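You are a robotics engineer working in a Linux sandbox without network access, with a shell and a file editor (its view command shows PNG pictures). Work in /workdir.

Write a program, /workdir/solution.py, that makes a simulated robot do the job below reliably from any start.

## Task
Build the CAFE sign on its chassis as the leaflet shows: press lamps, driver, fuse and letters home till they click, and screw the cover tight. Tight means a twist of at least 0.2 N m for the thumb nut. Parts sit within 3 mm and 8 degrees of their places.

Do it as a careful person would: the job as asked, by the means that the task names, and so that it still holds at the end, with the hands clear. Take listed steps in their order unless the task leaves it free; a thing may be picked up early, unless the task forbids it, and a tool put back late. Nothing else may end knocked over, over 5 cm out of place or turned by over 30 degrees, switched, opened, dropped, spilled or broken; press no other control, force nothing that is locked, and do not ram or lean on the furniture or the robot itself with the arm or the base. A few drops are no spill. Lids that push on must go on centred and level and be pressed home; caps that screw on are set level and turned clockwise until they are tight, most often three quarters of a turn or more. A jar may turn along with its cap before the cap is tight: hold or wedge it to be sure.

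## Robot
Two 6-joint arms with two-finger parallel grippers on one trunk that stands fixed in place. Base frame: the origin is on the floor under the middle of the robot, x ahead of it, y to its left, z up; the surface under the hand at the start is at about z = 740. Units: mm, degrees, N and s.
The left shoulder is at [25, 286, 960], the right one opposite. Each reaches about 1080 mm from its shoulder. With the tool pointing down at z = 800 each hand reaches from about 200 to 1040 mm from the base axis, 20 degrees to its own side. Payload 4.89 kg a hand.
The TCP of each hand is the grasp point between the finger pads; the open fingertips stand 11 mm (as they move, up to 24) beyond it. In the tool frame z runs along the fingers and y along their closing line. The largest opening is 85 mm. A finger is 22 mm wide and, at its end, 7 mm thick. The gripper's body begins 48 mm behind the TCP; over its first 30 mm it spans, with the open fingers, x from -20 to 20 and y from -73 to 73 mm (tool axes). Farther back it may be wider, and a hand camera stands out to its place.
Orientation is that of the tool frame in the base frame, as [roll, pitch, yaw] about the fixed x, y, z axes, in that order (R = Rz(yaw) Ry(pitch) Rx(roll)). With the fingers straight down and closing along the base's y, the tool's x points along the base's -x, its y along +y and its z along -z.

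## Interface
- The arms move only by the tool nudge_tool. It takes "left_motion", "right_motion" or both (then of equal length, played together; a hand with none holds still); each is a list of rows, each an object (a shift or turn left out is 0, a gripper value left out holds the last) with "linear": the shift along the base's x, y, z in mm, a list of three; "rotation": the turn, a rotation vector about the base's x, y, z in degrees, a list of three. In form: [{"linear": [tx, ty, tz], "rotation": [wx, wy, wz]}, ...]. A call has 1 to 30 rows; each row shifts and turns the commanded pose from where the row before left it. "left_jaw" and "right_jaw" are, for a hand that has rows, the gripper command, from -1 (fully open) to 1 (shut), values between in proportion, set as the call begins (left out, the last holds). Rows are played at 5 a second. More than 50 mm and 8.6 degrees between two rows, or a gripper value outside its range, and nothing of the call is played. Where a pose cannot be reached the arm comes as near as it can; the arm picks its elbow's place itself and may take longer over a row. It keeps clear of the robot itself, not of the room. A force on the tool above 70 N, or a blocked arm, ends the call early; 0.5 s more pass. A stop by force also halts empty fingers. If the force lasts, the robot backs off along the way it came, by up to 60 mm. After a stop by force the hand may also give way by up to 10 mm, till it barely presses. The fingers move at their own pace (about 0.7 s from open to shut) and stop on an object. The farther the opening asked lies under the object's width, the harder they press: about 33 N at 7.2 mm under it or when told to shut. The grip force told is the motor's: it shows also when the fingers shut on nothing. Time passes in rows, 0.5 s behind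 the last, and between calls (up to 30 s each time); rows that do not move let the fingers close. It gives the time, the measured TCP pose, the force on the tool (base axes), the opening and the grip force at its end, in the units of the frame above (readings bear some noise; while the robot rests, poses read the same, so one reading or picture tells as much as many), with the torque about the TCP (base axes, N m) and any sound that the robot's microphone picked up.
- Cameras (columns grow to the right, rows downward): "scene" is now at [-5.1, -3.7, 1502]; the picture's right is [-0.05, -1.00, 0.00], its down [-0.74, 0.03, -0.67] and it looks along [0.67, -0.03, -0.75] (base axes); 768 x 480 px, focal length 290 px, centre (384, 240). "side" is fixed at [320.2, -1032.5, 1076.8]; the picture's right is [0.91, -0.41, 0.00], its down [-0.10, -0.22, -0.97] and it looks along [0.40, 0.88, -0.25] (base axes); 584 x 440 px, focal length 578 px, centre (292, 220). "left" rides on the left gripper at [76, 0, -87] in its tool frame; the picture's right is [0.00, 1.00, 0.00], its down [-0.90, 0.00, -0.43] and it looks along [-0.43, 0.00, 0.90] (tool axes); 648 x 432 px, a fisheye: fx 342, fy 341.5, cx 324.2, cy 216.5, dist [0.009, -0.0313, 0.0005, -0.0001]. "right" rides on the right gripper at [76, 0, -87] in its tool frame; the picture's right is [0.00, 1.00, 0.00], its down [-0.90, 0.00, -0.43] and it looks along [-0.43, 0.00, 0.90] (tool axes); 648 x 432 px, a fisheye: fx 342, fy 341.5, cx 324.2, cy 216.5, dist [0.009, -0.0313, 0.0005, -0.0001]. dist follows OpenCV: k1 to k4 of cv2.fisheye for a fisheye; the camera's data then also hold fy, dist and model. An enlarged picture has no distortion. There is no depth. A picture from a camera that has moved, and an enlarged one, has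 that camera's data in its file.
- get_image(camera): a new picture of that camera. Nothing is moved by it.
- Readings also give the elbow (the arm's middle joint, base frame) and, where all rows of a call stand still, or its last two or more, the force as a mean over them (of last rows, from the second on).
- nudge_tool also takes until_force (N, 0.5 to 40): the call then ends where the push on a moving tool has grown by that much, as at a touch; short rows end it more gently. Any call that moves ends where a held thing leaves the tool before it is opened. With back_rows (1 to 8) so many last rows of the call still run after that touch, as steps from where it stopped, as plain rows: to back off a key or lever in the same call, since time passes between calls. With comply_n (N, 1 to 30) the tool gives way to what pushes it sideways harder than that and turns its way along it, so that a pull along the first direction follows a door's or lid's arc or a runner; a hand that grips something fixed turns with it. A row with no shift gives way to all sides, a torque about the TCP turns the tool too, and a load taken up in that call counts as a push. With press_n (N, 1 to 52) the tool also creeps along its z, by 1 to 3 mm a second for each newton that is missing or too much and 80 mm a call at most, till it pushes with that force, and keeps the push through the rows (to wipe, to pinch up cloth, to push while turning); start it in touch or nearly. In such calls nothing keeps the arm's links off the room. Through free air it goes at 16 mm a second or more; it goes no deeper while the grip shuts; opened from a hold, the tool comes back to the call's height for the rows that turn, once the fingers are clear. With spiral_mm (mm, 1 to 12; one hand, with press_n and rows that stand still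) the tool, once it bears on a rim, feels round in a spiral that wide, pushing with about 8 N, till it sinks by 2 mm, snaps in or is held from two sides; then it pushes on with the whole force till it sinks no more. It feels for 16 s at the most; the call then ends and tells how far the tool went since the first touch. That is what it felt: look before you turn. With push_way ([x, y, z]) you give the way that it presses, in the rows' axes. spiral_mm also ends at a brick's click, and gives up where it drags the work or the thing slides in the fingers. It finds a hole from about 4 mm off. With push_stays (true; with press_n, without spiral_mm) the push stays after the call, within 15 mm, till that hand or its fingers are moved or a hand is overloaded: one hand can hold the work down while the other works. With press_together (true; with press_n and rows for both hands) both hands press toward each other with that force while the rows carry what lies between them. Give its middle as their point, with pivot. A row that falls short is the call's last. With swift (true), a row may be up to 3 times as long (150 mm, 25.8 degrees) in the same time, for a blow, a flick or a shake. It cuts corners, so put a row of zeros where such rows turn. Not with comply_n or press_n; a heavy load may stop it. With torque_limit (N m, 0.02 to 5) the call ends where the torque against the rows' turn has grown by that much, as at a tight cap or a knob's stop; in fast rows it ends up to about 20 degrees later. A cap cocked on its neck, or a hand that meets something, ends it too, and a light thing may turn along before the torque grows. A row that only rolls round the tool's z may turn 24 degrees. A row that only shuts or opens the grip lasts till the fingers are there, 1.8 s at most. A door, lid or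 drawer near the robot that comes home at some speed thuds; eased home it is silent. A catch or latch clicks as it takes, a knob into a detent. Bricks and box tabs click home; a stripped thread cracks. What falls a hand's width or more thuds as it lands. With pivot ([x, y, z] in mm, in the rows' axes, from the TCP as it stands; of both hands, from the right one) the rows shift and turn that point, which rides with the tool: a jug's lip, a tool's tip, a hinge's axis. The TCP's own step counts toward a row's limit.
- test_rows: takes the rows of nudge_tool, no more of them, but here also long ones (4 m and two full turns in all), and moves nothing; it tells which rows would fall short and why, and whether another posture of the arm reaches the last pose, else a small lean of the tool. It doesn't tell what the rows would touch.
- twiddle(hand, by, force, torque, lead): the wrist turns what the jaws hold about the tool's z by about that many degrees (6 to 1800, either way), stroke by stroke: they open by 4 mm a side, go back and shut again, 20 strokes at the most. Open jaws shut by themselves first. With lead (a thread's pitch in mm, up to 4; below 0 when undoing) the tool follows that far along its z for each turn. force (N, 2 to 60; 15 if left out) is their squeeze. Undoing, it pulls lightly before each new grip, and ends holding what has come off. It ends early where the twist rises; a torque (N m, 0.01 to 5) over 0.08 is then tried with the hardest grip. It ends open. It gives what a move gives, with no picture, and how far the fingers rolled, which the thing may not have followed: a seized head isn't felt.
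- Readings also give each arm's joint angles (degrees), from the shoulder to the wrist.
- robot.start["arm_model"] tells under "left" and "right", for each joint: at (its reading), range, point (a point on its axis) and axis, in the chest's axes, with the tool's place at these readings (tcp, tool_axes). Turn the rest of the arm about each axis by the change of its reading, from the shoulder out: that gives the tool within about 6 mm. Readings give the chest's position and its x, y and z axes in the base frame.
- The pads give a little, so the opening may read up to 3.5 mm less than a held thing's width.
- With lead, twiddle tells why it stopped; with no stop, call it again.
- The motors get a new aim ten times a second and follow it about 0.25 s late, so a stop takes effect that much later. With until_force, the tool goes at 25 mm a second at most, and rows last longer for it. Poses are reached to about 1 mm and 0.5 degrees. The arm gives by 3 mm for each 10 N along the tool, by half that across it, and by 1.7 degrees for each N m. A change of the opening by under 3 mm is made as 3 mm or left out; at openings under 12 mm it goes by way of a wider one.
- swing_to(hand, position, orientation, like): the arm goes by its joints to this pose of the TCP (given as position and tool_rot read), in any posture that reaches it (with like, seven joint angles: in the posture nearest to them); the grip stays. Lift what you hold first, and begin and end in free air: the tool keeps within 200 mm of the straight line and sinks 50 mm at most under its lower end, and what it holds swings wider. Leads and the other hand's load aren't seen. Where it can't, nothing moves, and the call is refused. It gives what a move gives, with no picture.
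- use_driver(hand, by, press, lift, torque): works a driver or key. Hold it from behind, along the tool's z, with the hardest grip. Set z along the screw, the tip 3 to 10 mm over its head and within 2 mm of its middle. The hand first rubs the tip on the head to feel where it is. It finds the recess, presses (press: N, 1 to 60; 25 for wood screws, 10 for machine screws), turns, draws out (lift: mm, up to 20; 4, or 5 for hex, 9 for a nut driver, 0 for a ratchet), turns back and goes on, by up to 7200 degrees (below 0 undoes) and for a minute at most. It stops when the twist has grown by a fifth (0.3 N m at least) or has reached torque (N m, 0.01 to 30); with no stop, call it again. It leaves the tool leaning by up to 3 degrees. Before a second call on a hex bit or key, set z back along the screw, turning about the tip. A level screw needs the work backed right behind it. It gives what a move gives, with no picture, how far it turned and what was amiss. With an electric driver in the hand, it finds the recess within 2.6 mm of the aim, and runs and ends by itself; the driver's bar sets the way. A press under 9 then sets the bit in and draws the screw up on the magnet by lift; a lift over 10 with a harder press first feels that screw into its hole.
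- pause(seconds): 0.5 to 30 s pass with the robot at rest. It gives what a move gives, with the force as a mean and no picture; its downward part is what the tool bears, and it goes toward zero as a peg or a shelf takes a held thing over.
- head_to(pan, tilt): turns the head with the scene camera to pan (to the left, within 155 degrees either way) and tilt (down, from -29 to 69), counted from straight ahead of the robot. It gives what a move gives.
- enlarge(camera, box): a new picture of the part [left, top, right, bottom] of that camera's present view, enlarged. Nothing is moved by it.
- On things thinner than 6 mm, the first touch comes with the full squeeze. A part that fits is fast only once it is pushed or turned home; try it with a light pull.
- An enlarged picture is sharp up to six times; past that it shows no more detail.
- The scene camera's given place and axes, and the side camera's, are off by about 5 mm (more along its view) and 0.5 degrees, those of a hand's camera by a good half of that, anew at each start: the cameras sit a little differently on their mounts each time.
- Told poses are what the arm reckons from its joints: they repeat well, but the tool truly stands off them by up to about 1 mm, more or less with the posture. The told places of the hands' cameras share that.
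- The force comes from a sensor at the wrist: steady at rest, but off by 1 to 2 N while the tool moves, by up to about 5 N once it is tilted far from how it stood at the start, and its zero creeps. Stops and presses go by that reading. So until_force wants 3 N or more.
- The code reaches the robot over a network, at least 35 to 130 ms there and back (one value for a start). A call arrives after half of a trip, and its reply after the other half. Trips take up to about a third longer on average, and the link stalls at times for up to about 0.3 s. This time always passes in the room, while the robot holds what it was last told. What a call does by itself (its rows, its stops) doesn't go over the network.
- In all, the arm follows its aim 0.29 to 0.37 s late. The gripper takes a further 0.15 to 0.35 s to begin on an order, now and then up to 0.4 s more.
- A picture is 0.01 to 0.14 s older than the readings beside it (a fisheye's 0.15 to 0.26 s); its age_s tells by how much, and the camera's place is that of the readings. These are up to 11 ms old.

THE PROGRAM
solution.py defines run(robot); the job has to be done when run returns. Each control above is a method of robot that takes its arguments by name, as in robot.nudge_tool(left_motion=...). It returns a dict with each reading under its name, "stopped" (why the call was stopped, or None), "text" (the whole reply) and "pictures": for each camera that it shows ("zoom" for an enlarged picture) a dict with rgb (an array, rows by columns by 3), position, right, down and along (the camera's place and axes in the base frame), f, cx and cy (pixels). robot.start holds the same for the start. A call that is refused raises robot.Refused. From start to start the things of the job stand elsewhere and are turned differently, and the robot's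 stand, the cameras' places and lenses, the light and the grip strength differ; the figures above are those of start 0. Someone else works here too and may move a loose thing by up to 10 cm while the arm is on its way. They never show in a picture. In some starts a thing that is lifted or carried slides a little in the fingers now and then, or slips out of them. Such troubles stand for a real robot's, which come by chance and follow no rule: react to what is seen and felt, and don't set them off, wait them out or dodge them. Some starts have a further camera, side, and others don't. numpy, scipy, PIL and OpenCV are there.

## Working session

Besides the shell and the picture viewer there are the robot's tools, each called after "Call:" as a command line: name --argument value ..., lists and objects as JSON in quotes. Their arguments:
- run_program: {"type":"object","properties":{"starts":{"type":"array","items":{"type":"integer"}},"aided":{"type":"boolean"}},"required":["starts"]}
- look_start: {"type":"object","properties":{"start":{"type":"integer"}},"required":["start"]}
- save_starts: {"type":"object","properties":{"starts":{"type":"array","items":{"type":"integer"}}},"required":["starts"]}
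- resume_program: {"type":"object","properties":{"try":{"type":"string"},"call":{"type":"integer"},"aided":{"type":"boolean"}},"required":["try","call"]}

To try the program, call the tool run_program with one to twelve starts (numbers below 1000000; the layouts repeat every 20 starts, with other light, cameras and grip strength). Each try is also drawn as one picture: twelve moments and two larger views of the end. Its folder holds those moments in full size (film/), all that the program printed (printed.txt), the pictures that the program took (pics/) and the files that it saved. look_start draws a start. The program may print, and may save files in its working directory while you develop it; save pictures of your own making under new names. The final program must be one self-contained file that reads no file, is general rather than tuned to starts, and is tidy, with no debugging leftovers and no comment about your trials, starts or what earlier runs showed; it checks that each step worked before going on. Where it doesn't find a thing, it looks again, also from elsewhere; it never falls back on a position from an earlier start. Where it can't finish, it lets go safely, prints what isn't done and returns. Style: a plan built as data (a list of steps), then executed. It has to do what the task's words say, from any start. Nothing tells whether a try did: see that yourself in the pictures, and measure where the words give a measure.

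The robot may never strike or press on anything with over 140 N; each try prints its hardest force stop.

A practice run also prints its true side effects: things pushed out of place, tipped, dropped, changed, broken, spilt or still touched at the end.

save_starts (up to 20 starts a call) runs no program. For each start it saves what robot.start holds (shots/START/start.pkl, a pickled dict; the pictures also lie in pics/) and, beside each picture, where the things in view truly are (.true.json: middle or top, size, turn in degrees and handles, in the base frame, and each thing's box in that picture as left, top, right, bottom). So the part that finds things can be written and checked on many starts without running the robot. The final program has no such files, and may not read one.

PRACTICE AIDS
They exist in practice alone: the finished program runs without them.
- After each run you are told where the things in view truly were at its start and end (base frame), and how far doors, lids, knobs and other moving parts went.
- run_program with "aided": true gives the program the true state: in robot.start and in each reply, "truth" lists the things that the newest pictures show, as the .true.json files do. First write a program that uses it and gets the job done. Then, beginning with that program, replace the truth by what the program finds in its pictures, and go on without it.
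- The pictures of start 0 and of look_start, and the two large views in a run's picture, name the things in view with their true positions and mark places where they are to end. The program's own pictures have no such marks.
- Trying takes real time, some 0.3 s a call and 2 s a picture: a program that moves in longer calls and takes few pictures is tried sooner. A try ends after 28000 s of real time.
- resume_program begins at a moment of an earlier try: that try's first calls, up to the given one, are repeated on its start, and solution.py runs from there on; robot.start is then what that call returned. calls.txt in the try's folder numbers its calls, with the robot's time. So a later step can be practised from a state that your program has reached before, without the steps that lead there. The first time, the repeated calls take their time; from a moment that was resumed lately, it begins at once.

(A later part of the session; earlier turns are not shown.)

```bash
cd /workdir; ls -R runs/002_start1; cat runs/002_start1/calls.txt
```

```text
runs/002_start1:
calls.txt
film
film.png
pics
printed.txt
solution.py

runs/002_start1/film:
00_0s.png
01_0s.png
02_0s.png
03_0s.png
04_0s.png
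05_0s.png
06_2s.png
07_2s.png
08_2s.png
09_2s.png
10_2s.png
11_2s.png

runs/002_start1/pics:
000_left.json
000_left.png
000_right.json
000_right.png
000_scene.json
000_scene.png
000_side.json
000_side.png
001_zoom.json
001_zoom.png
002_zoom.json
002_zoom.png
003_zoom.json
003_zoom.png
004_zoom.json
004_zoom.png
005_zoom.json
005_zoom.png
006_zoom.json
006_zoom.png
007_zoom.json
007_zoom.png
008_zoom.json
008_zoom.png
009_zoom.json
009_zoom.png
010_zoom.json
010_zoom.png
011_zoom.json
011_zoom.png
012_left.json
012_left.png
1 0.1 s enlarge
2 0.2 s enlarge
3 0.4 s enlarge
4 0.5 s enlarge
5 0.6 s enlarge
6 0.7 s enlarge
7 0.9 s enlarge
8 1.0 s enlarge
9 1.1 s enlarge
10 1.3 s enlarge
11 1.4 s enlarge
12 1.5 s get_image
```

View /workdir/runs/002_start1/pics/001_zoom.png

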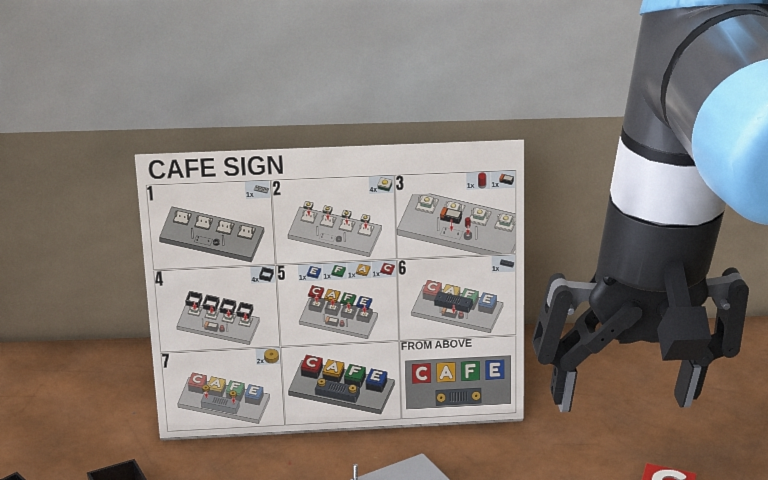

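View /workdir/runs/002_start1/pics/011_zoom.png

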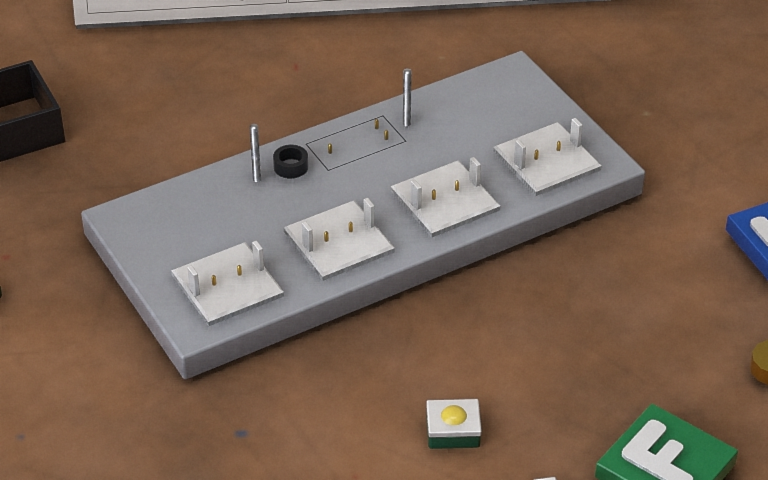

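View /workdir/runs/002_start1/pics/006_zoom.png

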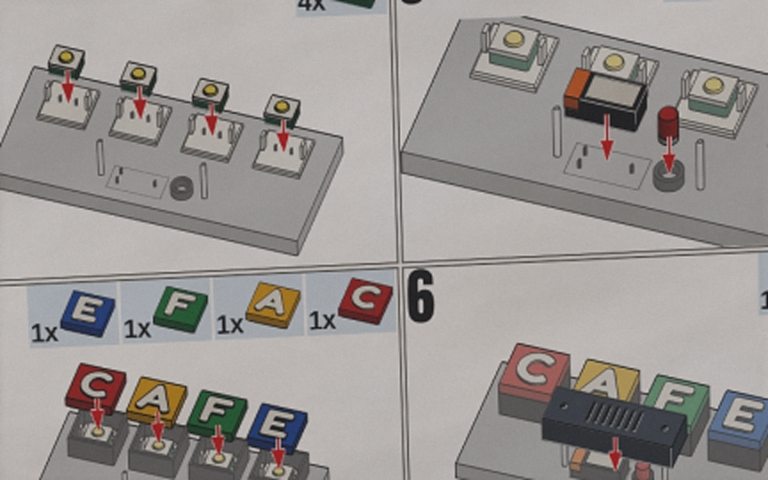

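```bash
cd /workdir; python3 - <<'E'
from PIL import Image
W=Image.new('RGB',(768*2,480*2))
for j,n in enumerate([4,5,8,9]):
    W.paste(Image.open(f'runs/002_start1/pics/{n:03d}_zoom.png'),((j%2)*768,(j//2)*480))
W.save('v/a.png')
E
```

```text
(no output)
```

View /workdir/v/a.png

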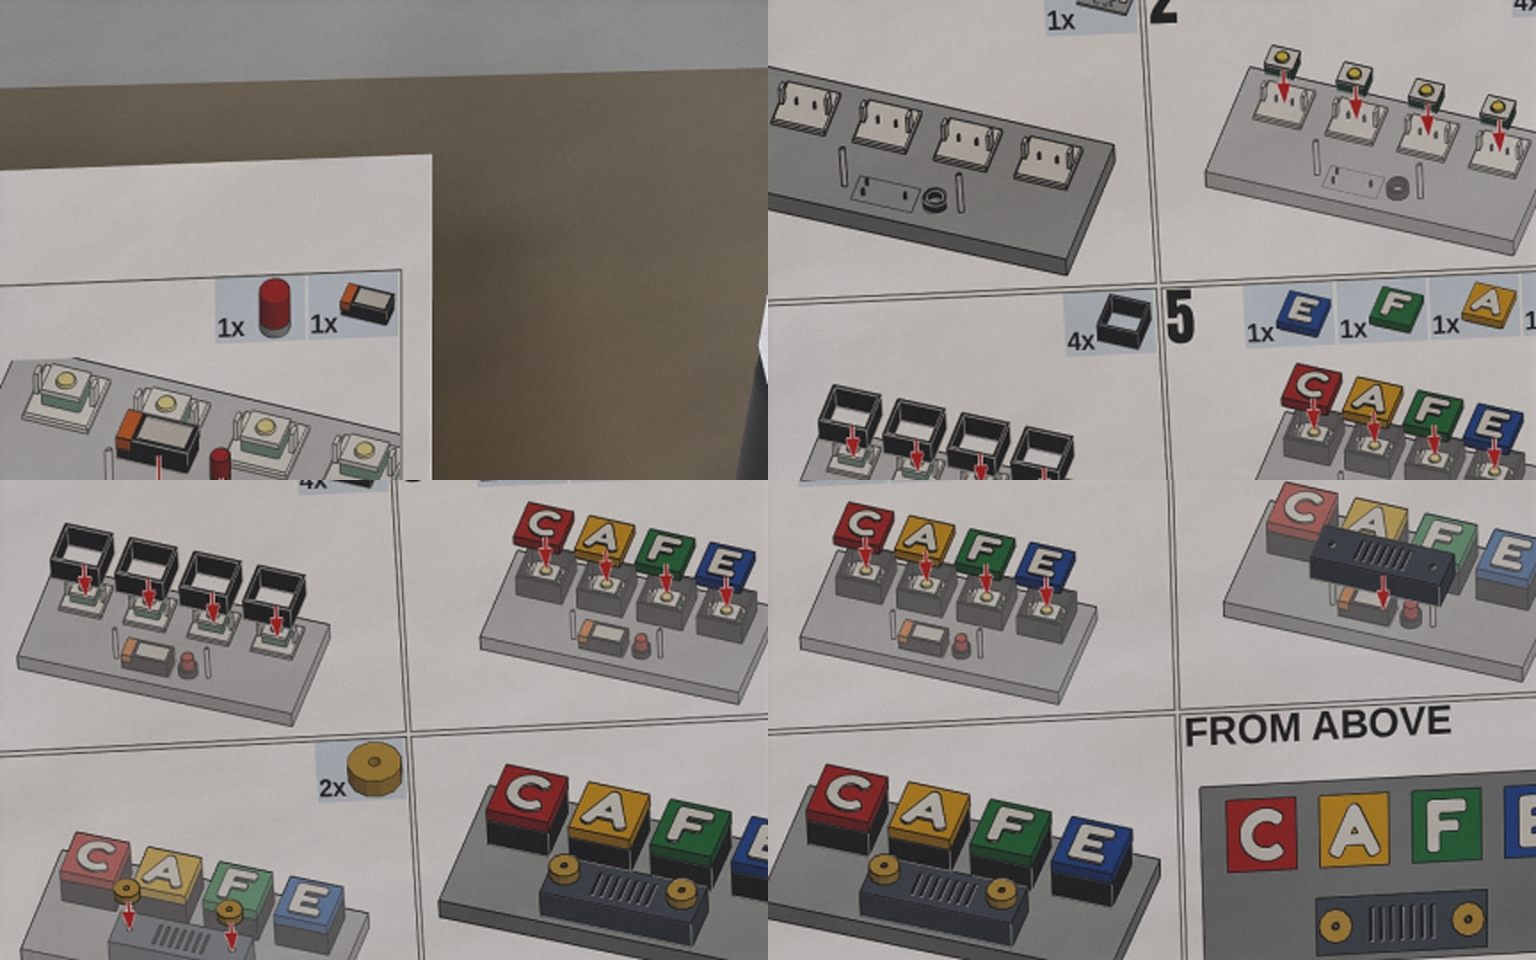

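```bash
cd /workdir; cat > dev.py <<'E'
import numpy as np, pickle
from scipy.spatial.transform import Rotation as Rot
def Rof(rpy): return Rot.from_euler('xyz',rpy,degrees=True).as_matrix()
DOWN=np.diag([-1.,1,-1])
def Rz(a): return Rot.from_euler('z',a,degrees=True).as_matrix()
def Ry(a): return Rot.from_euler('y',a,degrees=True).as_matrix()
def Rx(a): return Rot.from_euler('x',a,degrees=True).as_matrix()
class D:
    def __init__(s,robot):
        s.r=robot; s.last=robot.start; s.n=0
        if 'left_position' not in s.last: s.last=robot.pause(seconds=0.5)
    def pose(s,h): return np.array(s.last[h+'_position']),Rof(s.last[h+'_tool_rot'])
    def show(s,h,tag=''):
        l=s.last
        print(tag,'t',l['clock'],l[h+'_position'],l[h+'_tool_rot'],'F',l[h+'_ft_force'],'T',l[h+'_ft_torque'],'w',l[h+'_gripper_width'],l[h+'_gripper_force'],'stop',l['stopped'],{k:v for k,v in l.items() if not k.startswith(('left_','right_','chest','head','pictures','text','clock','stopped','truth'))})
    def rows(s,h,rows,jaw=None,**k):
        a={h+'_motion':rows}
        if jaw is not None: a[h+'_jaw']=jaw
        s.last=s.r.nudge_tool(**a,**k); return s.last
    def go(s,h,p,R=None,jaw=None,step=40,**k):
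        p0,R0=s.pose(h)
        if R is None: R=R0
        d=np.array(p)-p0; w=Rot.from_matrix(R@R0.T).as_rotvec(degrees=True)
        n=int(max(1,np.ceil(np.linalg.norm(d)/step),np.ceil(np.linalg.norm(w)/8)))
        while n>0:
            m=min(n,30)
            s.rows(h,[{'linear':list(d/n),'rotation':list(w/n)}]*m,jaw,**k)
            d=d*(1-m/n); w=w*(1-m/n); n-=m
        return s.last
    def jaw(s,h,w):
        return s.rows(h,[{'linear':[0,0,0]}],float(np.clip(1-2*w/85,-1,1)))
    def pic(s,c,box=None):
        r=s.r.get_image(camera=c) if box is None else s.r.enlarge(camera=c,box=[int(x) for x in box])
        return r['pictures'][c if box is None else 'zoom']
E
cat > solution.py <<'E'
import sys; sys.path.insert(0,'/workdir')
from dev import *
def run(robot):
    d=D(robot)
    r=d.go('left',[620,300,1000],DOWN); print(r['text']); print(r.keys(), r['pictures'].keys())
    h='right'
    # camera looks straight down when the tool is pitched
    R=Ry(25.4)@DOWN
    for p in ([744,-122,1000],[744,-122,930]):
        d.go(h,np.array(p)-R@[76,0,-87]+[0,0,50],R); d.show(h)
        q=d.pic(h); print(q['position'],q['along'])
        q=d.pic(h,[324-162,216-108,324+162,216+108]); print({k:v for k,v in q.items() if k!='rgb'},q['rgb'].shape)
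    q=d.pic(h,[324-54,216-36,324+54,216+36]); print({k:v for k,v in q.items() if k!='rgb'},q['rgb'].shape)
    q=d.pic(h,[24,16,24+108,16+108]); print({k:v for k,v in q.items() if k!='rgb'},q['rgb'].shape)
    q=d.pic(h,[0,0,648,432]); print({k:v for k,v in q.items() if k!='rgb'},q['rgb'].shape)
    d.go(h,[744,-122,830],DOWN); d.show(h); d.pic(h)
    d.jaw(h,0); d.show(h); d.pic(h)
    q=d.pic(h,[324-108,316-72,324+108,316+72]); print({k:v for k,v in q.items() if k!='rgb'},q['rgb'].shape)
E
```

```text
(no output)
```

Call:
run_program --starts '[0]' --aided true

```text
start 0: the program ran to its end; ended at 11 s after 15 calls; force stops 0; side effects: none; picture: runs/003_start0/film.png
truly, at the start (base frame, mm): sign chassis middle [744.0, -122.0, 772.0], turned -92.0 degrees; driver cover middle [788.0, 132.0, 754.0], turned -64.0 degrees; letter collar middle [657.0, 307.0, 754.0], turned -15.0 degrees; letter collar middle [754.0, 369.0, 754.0], turned -148.0 degrees; letter collar middle [619.0, 208.0, 754.0], turned -118.0 degrees; letter collar middle [843.0, 258.0, 754.0], turned 18.0 degrees; lamp module middle [589.0, 18.0, 748.0], turned 128.0 degrees; letter face middle [814.0, -357.0, 750.0], turned -50.0 degrees; lamp module middle [618.0, -274.0, 748.0], turned 163.0 degrees; letter face middle [754.0, -588.0, 750.0], turned 8.0 degrees; lamp module middle [541.0, 194.0, 748.0], turned 112.0 degrees; letter face middle [724.0, -424.0, 750.0], turned -84.0 degrees; lamp module middle [671.0, -338.0, 748.0], turned 38.0 degrees; letter face middle [557.0, -134.0, 750.0], turned -34.0 degrees; lamp driver middle [664.0, 109.0, 749.0], turned -31.0 degrees; fuse cartridge middle [662.0, -433.0, 751.0], turned 66.0 degrees
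truly, at the end (base frame, mm): sign chassis middle [744.0, -122.0, 772.0], turned -92.0 degrees; driver cover middle [788.0, 132.0, 754.0], turned -64.0 degrees; letter collar middle [657.0, 307.0, 754.0], turned -15.0 degrees; letter collar middle [754.0, 369.0, 754.0], turned -148.0 degrees; letter collar middle [619.0, 208.0, 754.0], turned -118.0 degrees; letter collar middle [843.0, 258.0, 754.0], turned 18.0 degrees; lamp module middle [589.0, 18.0, 748.0], turned 128.0 degrees; letter face middle [814.0, -357.0, 750.0], turned -50.0 degrees; lamp module middle [618.0, -274.0, 748.0], turned 163.0 degrees; letter face middle [754.0, -588.0, 750.0], turned 8.0 degrees; lamp module middle [541.0, 194.0, 748.0], turned 112.0 degrees; letter face middle [724.0, -424.0, 750.0], turned -84.0 degrees; lamp module middle [671.0, -338.0, 748.0], turned 38.0 degrees; letter face middle [557.0, -134.0, 750.0], turned -34.0 degrees; lamp driver middle [664.0, 109.0, 749.0], turned -31.0 degrees; fuse cartridge middle [662.0, -433.0, 751.0], turned 66.0 degrees
right_gripper_force', 'right_joint angles', 'right_elbow', "left joints allow a turn about the tool's z of", 'chest position', 'chest axes', 'head pan, tilt', 'truth', 'pictures']) dict_keys([])
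 t 4.9 [774.7, -121.8, 938.3] [-179.7, -25.2, -179.9] F [-0.2, 1.5, 1.6] T [-0.18, -0.13, 0.1] w 85.1 0.1 stop None {"right joints allow a turn about the tool's z of": [160.0, -180.0]}
[ 741.8 -120.7 1049.4] [ 0.003  -0.0041 -1.    ]
{'position': array([ 741.9, -120.9, 1049.3]), 'right': array([-0.0035,  1.    , -0.0039]), 'down': array([1.    , 0.0036, 0.0028]), 'along': array([ 0.0028, -0.0039, -1.    ]), 'f': 607.9, 'cx': 324.4, 'cy': 324.9, 'age_s': 0.177} (648, 648, 3)
 t 6.4 [775.8, -121.5, 869.1] [179.6, -25.8, 179.8] F [-0.7, 1.9, 1.6] T [-0.26, -0.19, 0.13] w 85.1 0.1 stop None {"right joints allow a turn about the tool's z of": [160.0, -180.0]}
[ 744.1 -120.9  980.1] [-0.006   0.0057 -1.    ]
{'position': array([ 743.9, -120.9,  980.2]), 'right': array([0.0055, 1.    , 0.0057]), 'down': array([ 1.    , -0.0055, -0.0055]), 'along': array([-0.0055,  0.0057, -1.    ]), 'f': 607.9, 'cx': 324.4, 'cy': 324.9, 'age_s': 0.175} (648, 648, 3)
{'position': array([ 743.9, -120.9,  980.2]), 'right': array([0.0055, 1.    , 0.0056]), 'down': array([ 1.    , -0.0055, -0.0053]), 'along': array([-0.0053,  0.0056, -1.    ]), 'f': 2028.5, 'cx': 325.2, 'cy': 327.0, 'age_s': 0.178} (648, 648, 3)
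{'position': array([ 743.9, -120.9,  980.3]), 'right': array([0.0055, 1.    , 0.0056]), 'down': array([ 1.    , -0.0055, -0.0051]), 'along': array([-0.0051,  0.0056, -1.    ]), 'f': 680.0, 'cx': 1089.3, 'cy': 794.6, 'age_s': 0.181} (648, 648, 3)
{'position': array([ 743.9, -120.9,  980.3]), 'right': array([0.0055, 1.    , 0.0056]), 'down': array([ 1.    , -0.0055, -0.0051]), 'along': array([-0.005 ,  0.0057, -1.    ]), 'f': 151.1, 'cx': 323.8, 'cy': 323.8, 'age_s': 0.174} (648, 648, 3)
 t 8.8 [744.8, -122.7, 830.4] [-179.8, 0.1, -179.9] F [-0.1, 0.7, -0.1] T [-0.1, -0.01, 0.0] w 85.1 0.0 stop None {"right joints allow a turn about the tool's z of": [160.0, -180.0]}
 t 11.1 [744.5, -122.4, 830.4] [-179.7, 0.1, -179.8] F [0.1, 0.2, 0.0] T [-0.03, 0.02, -0.01] w 0.0 26.9 stop None {"right joints allow a turn about the tool's z of": [160.0, -180.0]}
{'position': array([ 667.4, -121.6,  916.9]), 'right': array([-0.0034,  1.    , -0.0044]), 'down': array([0.9023, 0.0049, 0.4311]), 'along': array([ 0.4311, -0.0025, -0.9023]), 'f': 902.0, 'cx': 324.6, 'cy': 29.7, 'age_s': 0.175} (648, 648, 3)
```

```bash
cd /workdir; head -c 1500 runs/003_start0/printed.txt; ls runs/003_start0/pics; cat > mont.py <<'E'
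import sys
from PIL import Image
def mont(files,cols,out='v/a.png',scale=1):
    ims=[Image.open(f).convert('RGB') for f in files]
    ims=[i.resize((int(i.width*scale),int(i.height*scale)),Image.LANCZOS) for i in ims] if scale!=1 else ims
    w=max(i.width for i in ims);h=max(i.height for i in ims)
    W=Image.new('RGB',(w*cols,h*((len(ims)+cols-1)//cols)))
    for j,i in enumerate(ims): W.paste(i,((j%cols)*w,(j//cols)*h))
    W.save(out)
if __name__=='__main__': mont(sys.argv[3:],int(sys.argv[1]),scale=float(sys.argv[2]))
E
cd runs/003_start0/pics; ls; cd /workdir; P=runs/003_start0/pics; python3 mont.py 2 1 $P/004_zoom.png $P/005_zoom.png $P/008_right.png $P/009_right.png
```

```text
clock: 1.9
left_position: [619.4, 300.1, 1000.3]
left_tool_rot: [-179.9, 0.0, 180.0]
left_ft_force: [0.1, -0.6, 0.5]
left_ft_torque: [0.07, 0.01, -0.01]
left_gripper_width: 85.1
left_gripper_force: 0.0
left_joint angles: [-1.5, 11.9, 0.0, 98.0, 109.9, 89.8, -1.5]
left_elbow: [148.1, 415.1, 1375.8]
right_position: [507.9, -420.0, 991.2]
right_tool_rot: [180.0, 0.0, -180.0]
right_ft_force: [0.1, 0.7, -0.1]
right_ft_torque: [-0.11, 0.01, -0.01]
right_gripper_width: 85.1
right_gripper_force: 0.1
right_joint angles: [-17.4, -4.7, 0.0, 117.2, 112.5, 90.0, -17.4]
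right_elbow: [29.0, -403.0, 1384.0]
left joints allow a turn about the tool's z of: [170.0, -170.0]
chest position: [-0.1, 0.3, 959.9]
chest axes: [[1.0, 0.0001, 0.0], [-0.0001, 1.0, 0.0], [0.0, 0.0, 1.0]]
head pan, tilt: [-2.7, 48.2]
dict_keys(['stopped', 'text', 'clock', 'left_position', 'left_tool_rot', 'left_ft_force', 'left_ft_torque', 'left_gripper_width', 'left_gripper_force', 'left_joint angles', 'left_elbow', 'right_position', 'right_tool_rot', 'right_ft_force', 'right_ft_torque', 'right_gripper_width', 'right_gripper_force', 'right_joint angles', 'right_elbow', "left joints allow a turn about the tool's z of", 'chest position', 'chest axes', 'head pan, tilt', 'truth', 'pictures']) dict_keys([])
 t 4.9 [774.7, -121.8, 938.3] [-179.7, -25.2, -179.9] F [-0.2, 1.5, 1.6] T [-0.18, -0.13, 0.1] w 85.1 0.1 stop None {"right joints allow a turn about the tool's z of": [160.0, -180.0]}
[ 741.8 -120.7 1049.4] [ 0.003  -0.004000_left.json
000_left.png
000_right.json
000_right.png
000_scene.json
000_scene.png
000_side.json
000_side.png
003_right.json
003_right.png
005_zoom.json
005_zoom.png
007_right.json
007_right.png
008_zoom.json
008_zoom.png
009_zoom.json
009_zoom.png
010_zoom.json
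010_zoom.png
011_zoom.json
011_zoom.png
013_right.json
013_right.png
016_right.json
016_right.png
017_zoom.json
017_zoom.png
000_left.json
000_left.png
000_right.json
000_right.png
000_scene.json
000_scene.png
000_side.json
000_side.png
003_right.json
003_right.png
005_zoom.json
005_zoom.png
007_right.json
007_right.png
008_zoom.json
008_zoom.png
009_zoom.json
009_zoom.png
010_zoom.json
010_zoom.png
011_zoom.json
011_zoom.png
013_right.json
013_right.png
016_right.json
016_right.png
017_zoom.json
017_zoom.pngTraceback (most recent call last):
  File "/workdir/mont.py", line 10, in <module>
    if __name__=='__main__': mont(sys.argv[3:],int(sys.argv[1]),scale=float(sys.argv[2]))
                             ~~~~^^^^^^^^^^^^^^^^^^^^^^^^^^^^^^^^^^^^^^^^^^^^^^^^^^^^^^^^
  File "/workdir/mont.py", line 4, in mont
    ims=[Image.open(f).convert('RGB') for f in files]
         ~~~~~~~~~~^^^
    fp = builtins.open(filename, "rb")
FileNotFoundError: [Errno 2] No such file or directory: 'runs/003_start0/pics/004_zoom.png'
```

View /workdir/v/a.png

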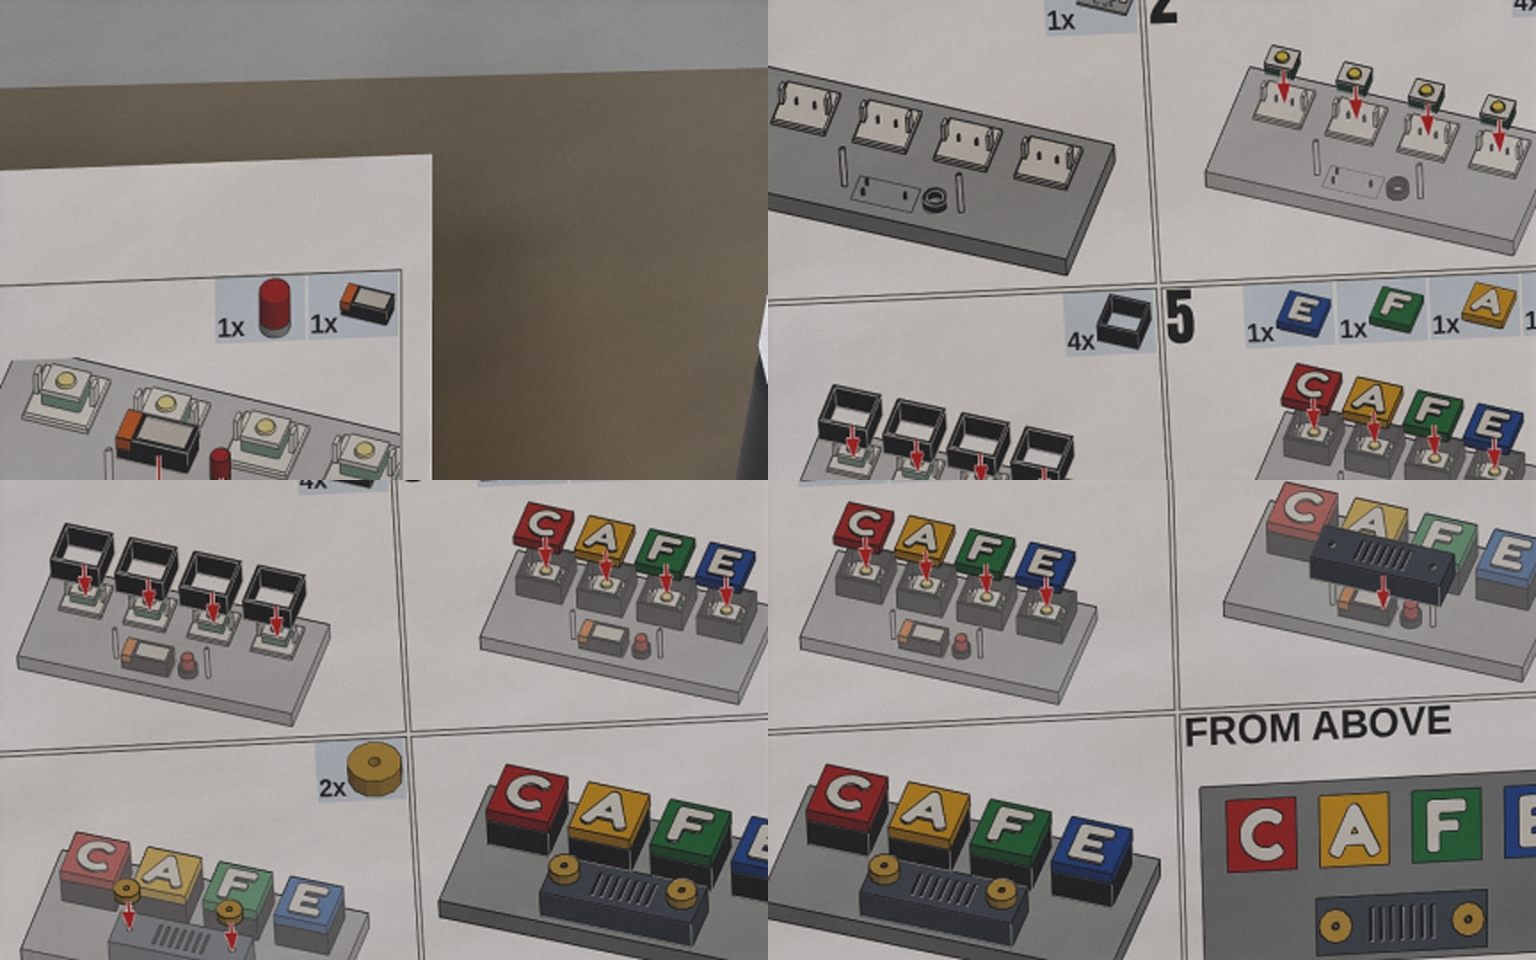

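```bash
cd /workdir; P=runs/003_start0/pics; python3 mont.py 2 1 $P/005_zoom.png $P/009_zoom.png $P/013_right.png $P/017_zoom.png
```

```text
(no output)
```

View /workdir/v/a.png

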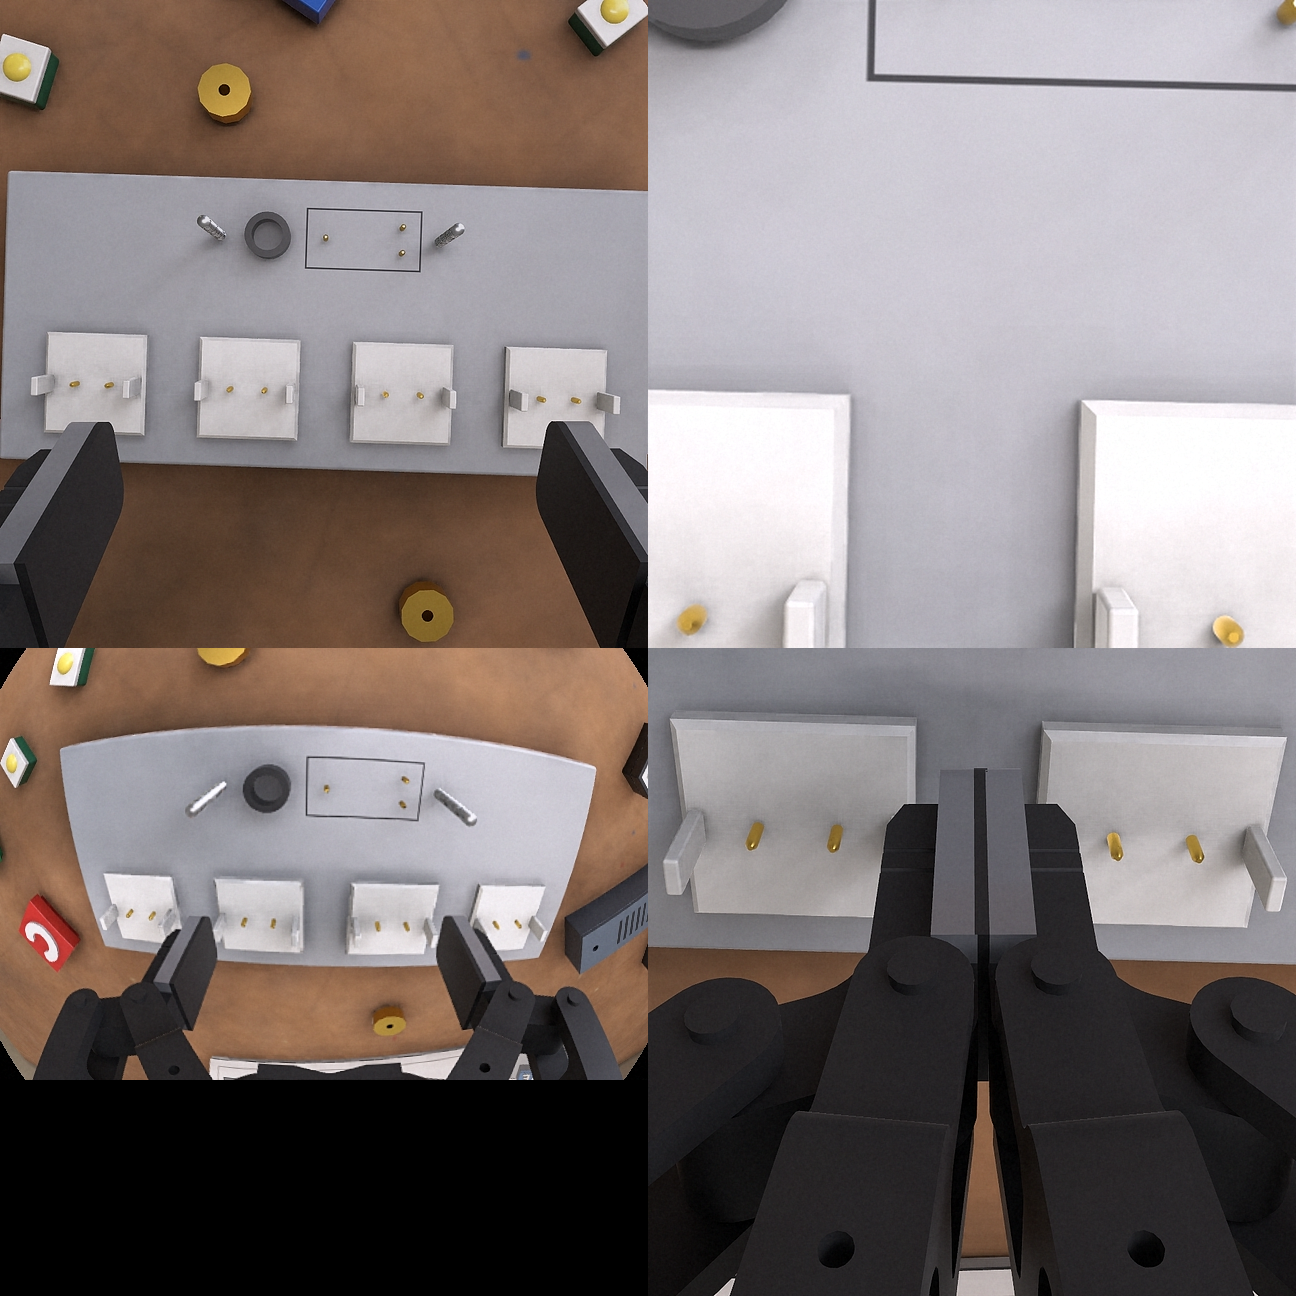

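```bash
cd /workdir; cat >> dev.py <<'E'
def project(c,P):
    P=np.atleast_2d(np.array(P,float))-c['position']
    x,y,z=P@np.array(c['right']),P@np.array(c['down']),P@np.array(c['along'])
    if c.get('model')=='fisheye':
        r=np.hypot(x,y)+1e-9; t=np.arctan2(r,z); k=c['dist']
        td=t*(1+k[0]*t**2+k[1]*t**4+k[2]*t**6+k[3]*t**8)
        return np.c_[c['cx']+c['f']*td*x/r,c['cy']+c['fy']*td*y/r]
    return np.c_[c['cx']+c['f']*x/z,c['cy']+c['f']*y/z]
def handcam(d,h):
    p,R=d.pose(h)
    return dict(position=p+R@[76.5,0,-86.6],right=R@[0,1,0],down=R@[-.9033,0,-.429],along=R@[-.429,0,.9033],f=342,fy=341.5,cx=324.2,cy=216.5,dist=[0.009,-0.0313,0.0005,-0.0001],model='fisheye')
def zoom(d,h,P,rad):
    c=handcam(d,h); uv=project(c,P)[0]; s=max(54,342*rad/np.linalg.norm(np.array(P)-c['position']))
    u=np.clip(uv[0],s,648-s); v=np.clip(uv[1],min(s,216),max(432-s,216))
    return d.pic(h,[u-s,max(0,v-s),u+s,min(432,v+s)])
def load(path):
    import json; from PIL import Image
    c=json.load(open(path.replace('.png','.json'))); c={k:(np.array(v) if isinstance(v,list) else v) for k,v in c.items()}
    c['rgb']=np.array(Image.open(path).convert('RGB')); return c
E
cat > solution.py <<'E'
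import sys; sys.path.insert(0,'/workdir')
from dev import *
def run(robot):
    d=D(robot)
    d.go('left',[620,400,1000],DOWN)
    h='right'
    C=np.array([744,-122,765]); Rc=Rz(-92)
    for yaw in (0,90,-90):
        R=Rz(yaw)@DOWN
        for pt in ([0,-41,0],[36,31,0]):
            P=C+Rc@pt
            d.go(h,[P[0],P[1],850],R); robot.pause(seconds=0.5); d.last=robot.pause(seconds=0.5); d.show(h)
            zoom(d,h,P,65 if pt[0]==0 else 35)
    for P,yaw in (([618,-274,750],0),([662,-433,750],0),([724,-424,750],0),([814,-357,750],0),([754,-588,750],0),([557,-134,750],0),([630,-168,750],0)):
        d.go(h,[P[0],P[1],830],Rz(yaw)@DOWN); d.last=robot.pause(seconds=0.5); zoom(d,h,P,40)
    d.go(h,[600,-400,1000],DOWN)
    h='left'
    for P,yaw,rad in (([664,109,750],0,40),([788,132,750],0,80),([619,208,750],0,45)):
        d.go(h,[P[0],P[1],830],Rz(yaw)@DOWN); d.last=robot.pause(seconds=0.5); zoom(d,h,P,rad)
E
```

```text
(no output)
```

Call:
run_program --starts '[0]'

```text
start 0: the program ran to its end; ended at 71 s after 56 calls; force stops 0; side effects: none; picture: runs/004_start0/film.png
truly, at the start (base frame, mm): sign chassis middle [744.0, -122.0, 772.0], turned -92.0 degrees; driver cover middle [788.0, 132.0, 754.0], turned -64.0 degrees; letter collar middle [657.0, 307.0, 754.0], turned -15.0 degrees; letter collar middle [754.0, 369.0, 754.0], turned -148.0 degrees; letter collar middle [619.0, 208.0, 754.0], turned -118.0 degrees; letter collar middle [843.0, 258.0, 754.0], turned 18.0 degrees; lamp module middle [589.0, 18.0, 748.0], turned 128.0 degrees; letter face middle [814.0, -357.0, 750.0], turned -50.0 degrees; lamp module middle [618.0, -274.0, 748.0], turned 163.0 degrees; letter face middle [754.0, -588.0, 750.0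], turned 8.0 degrees; lamp module middle [541.0, 194.0, 748.0], turned 112.0 degrees; letter face middle [724.0, -424.0, 750.0], turned -84.0 degrees; lamp module middle [671.0, -338.0, 748.0], turned 38.0 degrees; letter face middle [557.0, -134.0, 750.0], turned -34.0 degrees; lamp driver middle [664.0, 109.0, 749.0], turned -31.0 degrees; fuse cartridge middle [662.0, -433.0, 751.0], turned 66.0 degrees
truly, at the end (base frame, mm): sign chassis middle [744.0, -122.0, 772.0], turned -92.0 degrees; driver cover middle [788.0, 132.0, 754.0], turned -64.0 degrees; letter collar middle [657.0, 307.0, 754.0], turned -15.0 degrees; letter collar middle [754.0, 369.0, 754.0], turned -148.0 degrees; letter collar middle [619.0, 208.0, 754.0], turned -118.0 degrees; letter collar middle [843.0, 258.0, 754.0], turned 18.0 degrees; lamp module middle [589.0, 18.0, 748.0], turned 128.0 degrees; letter face middle [814.0, -357.0, 750.0], turned -50.0 degrees; lamp module middle [618.0, -274.0, 748.0], turned 163.0 degrees; letter face middle [754.0, -588.0, 750.0], turned 8.0 degrees; lamp module middle [541.0, 194.0, 748.0], turned 112.0 degrees; letter face middle [724.0, -424.0, 750.0], turned -84.0 degrees; lamp module middle [671.0, -338.0, 748.0], turned 38.0 degrees; letter face middle [557.0, -134.0, 750.0], turned -34.0 degrees; lamp driver middle [664.0, 109.0, 749.0], turned -31.0 degrees; fuse cartridge middle [662.0, -433.0, 751.0], turned 66.0 degrees
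 t 8.0 [702.5, -121.4, 851.2] [180.0, 0.0, -180.0] F [0.2, 0.7, -0.1] T [-0.09, 0.04, -0.03] w 85.1 0.1 stop None {}
 t 12.6 [773.7, -158.0, 849.6] [180.0, 0.0, -180.0] F [-0.6, 1.0, -0.6] T [-0.14, -0.08, 0.0] w 85.1 0.1 stop None {}
 t 18.2 [702.9, -121.3, 849.3] [-179.8, 0.2, -90.1] F [0.1, 0.9, 0.1] T [-0.12, 0.03, 0.01] w 85.1 0.1 stop None {}
 t 22.0 [773.7, -158.7, 849.8] [179.8, -0.4, -90.1] F [-0.2, 1.0, 0.3] T [-0.16, -0.04, 0.01] w 85.1 0.1 stop None {}
 t 29.7 [702.3, -119.4, 850.2] [-179.9, 0.3, 90.3] F [0.7, 0.2, 0.1] T [-0.04, 0.09, 0.0] w 85.1 0.1 stop None {}
 t 33.5 [773.4, -159.3, 849.6] [179.7, -0.1, 89.8] F [-0.4, 0.7, -0.5] T [-0.1, -0.05, -0.01] w 85.1 0.1 stop None {}
```

```bash
cd /workdir; P=runs/004_start0/pics; ls $P/*zoom.png; F=($(ls $P/*zoom.png)); python3 mont.py 3 0.8 ${F[@]:0:6}; cp v/a.png v/b.png;  python3 mont.py 4 0.6 ${F[@]:6:10}
```

```text
runs/004_start0/pics/006_zoom.png
runs/004_start0/pics/011_zoom.png
runs/004_start0/pics/016_zoom.png
runs/004_start0/pics/020_zoom.png
runs/004_start0/pics/026_zoom.png
runs/004_start0/pics/031_zoom.png
runs/004_start0/pics/034_zoom.png
runs/004_start0/pics/038_zoom.png
runs/004_start0/pics/041_zoom.png
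runs/004_start0/pics/045_zoom.png
runs/004_start0/pics/049_zoom.png
runs/004_start0/pics/052_zoom.png
runs/004_start0/pics/056_zoom.png
runs/004_start0/pics/061_zoom.png
runs/004_start0/pics/064_zoom.png
runs/004_start0/pics/068_zoom.png
```

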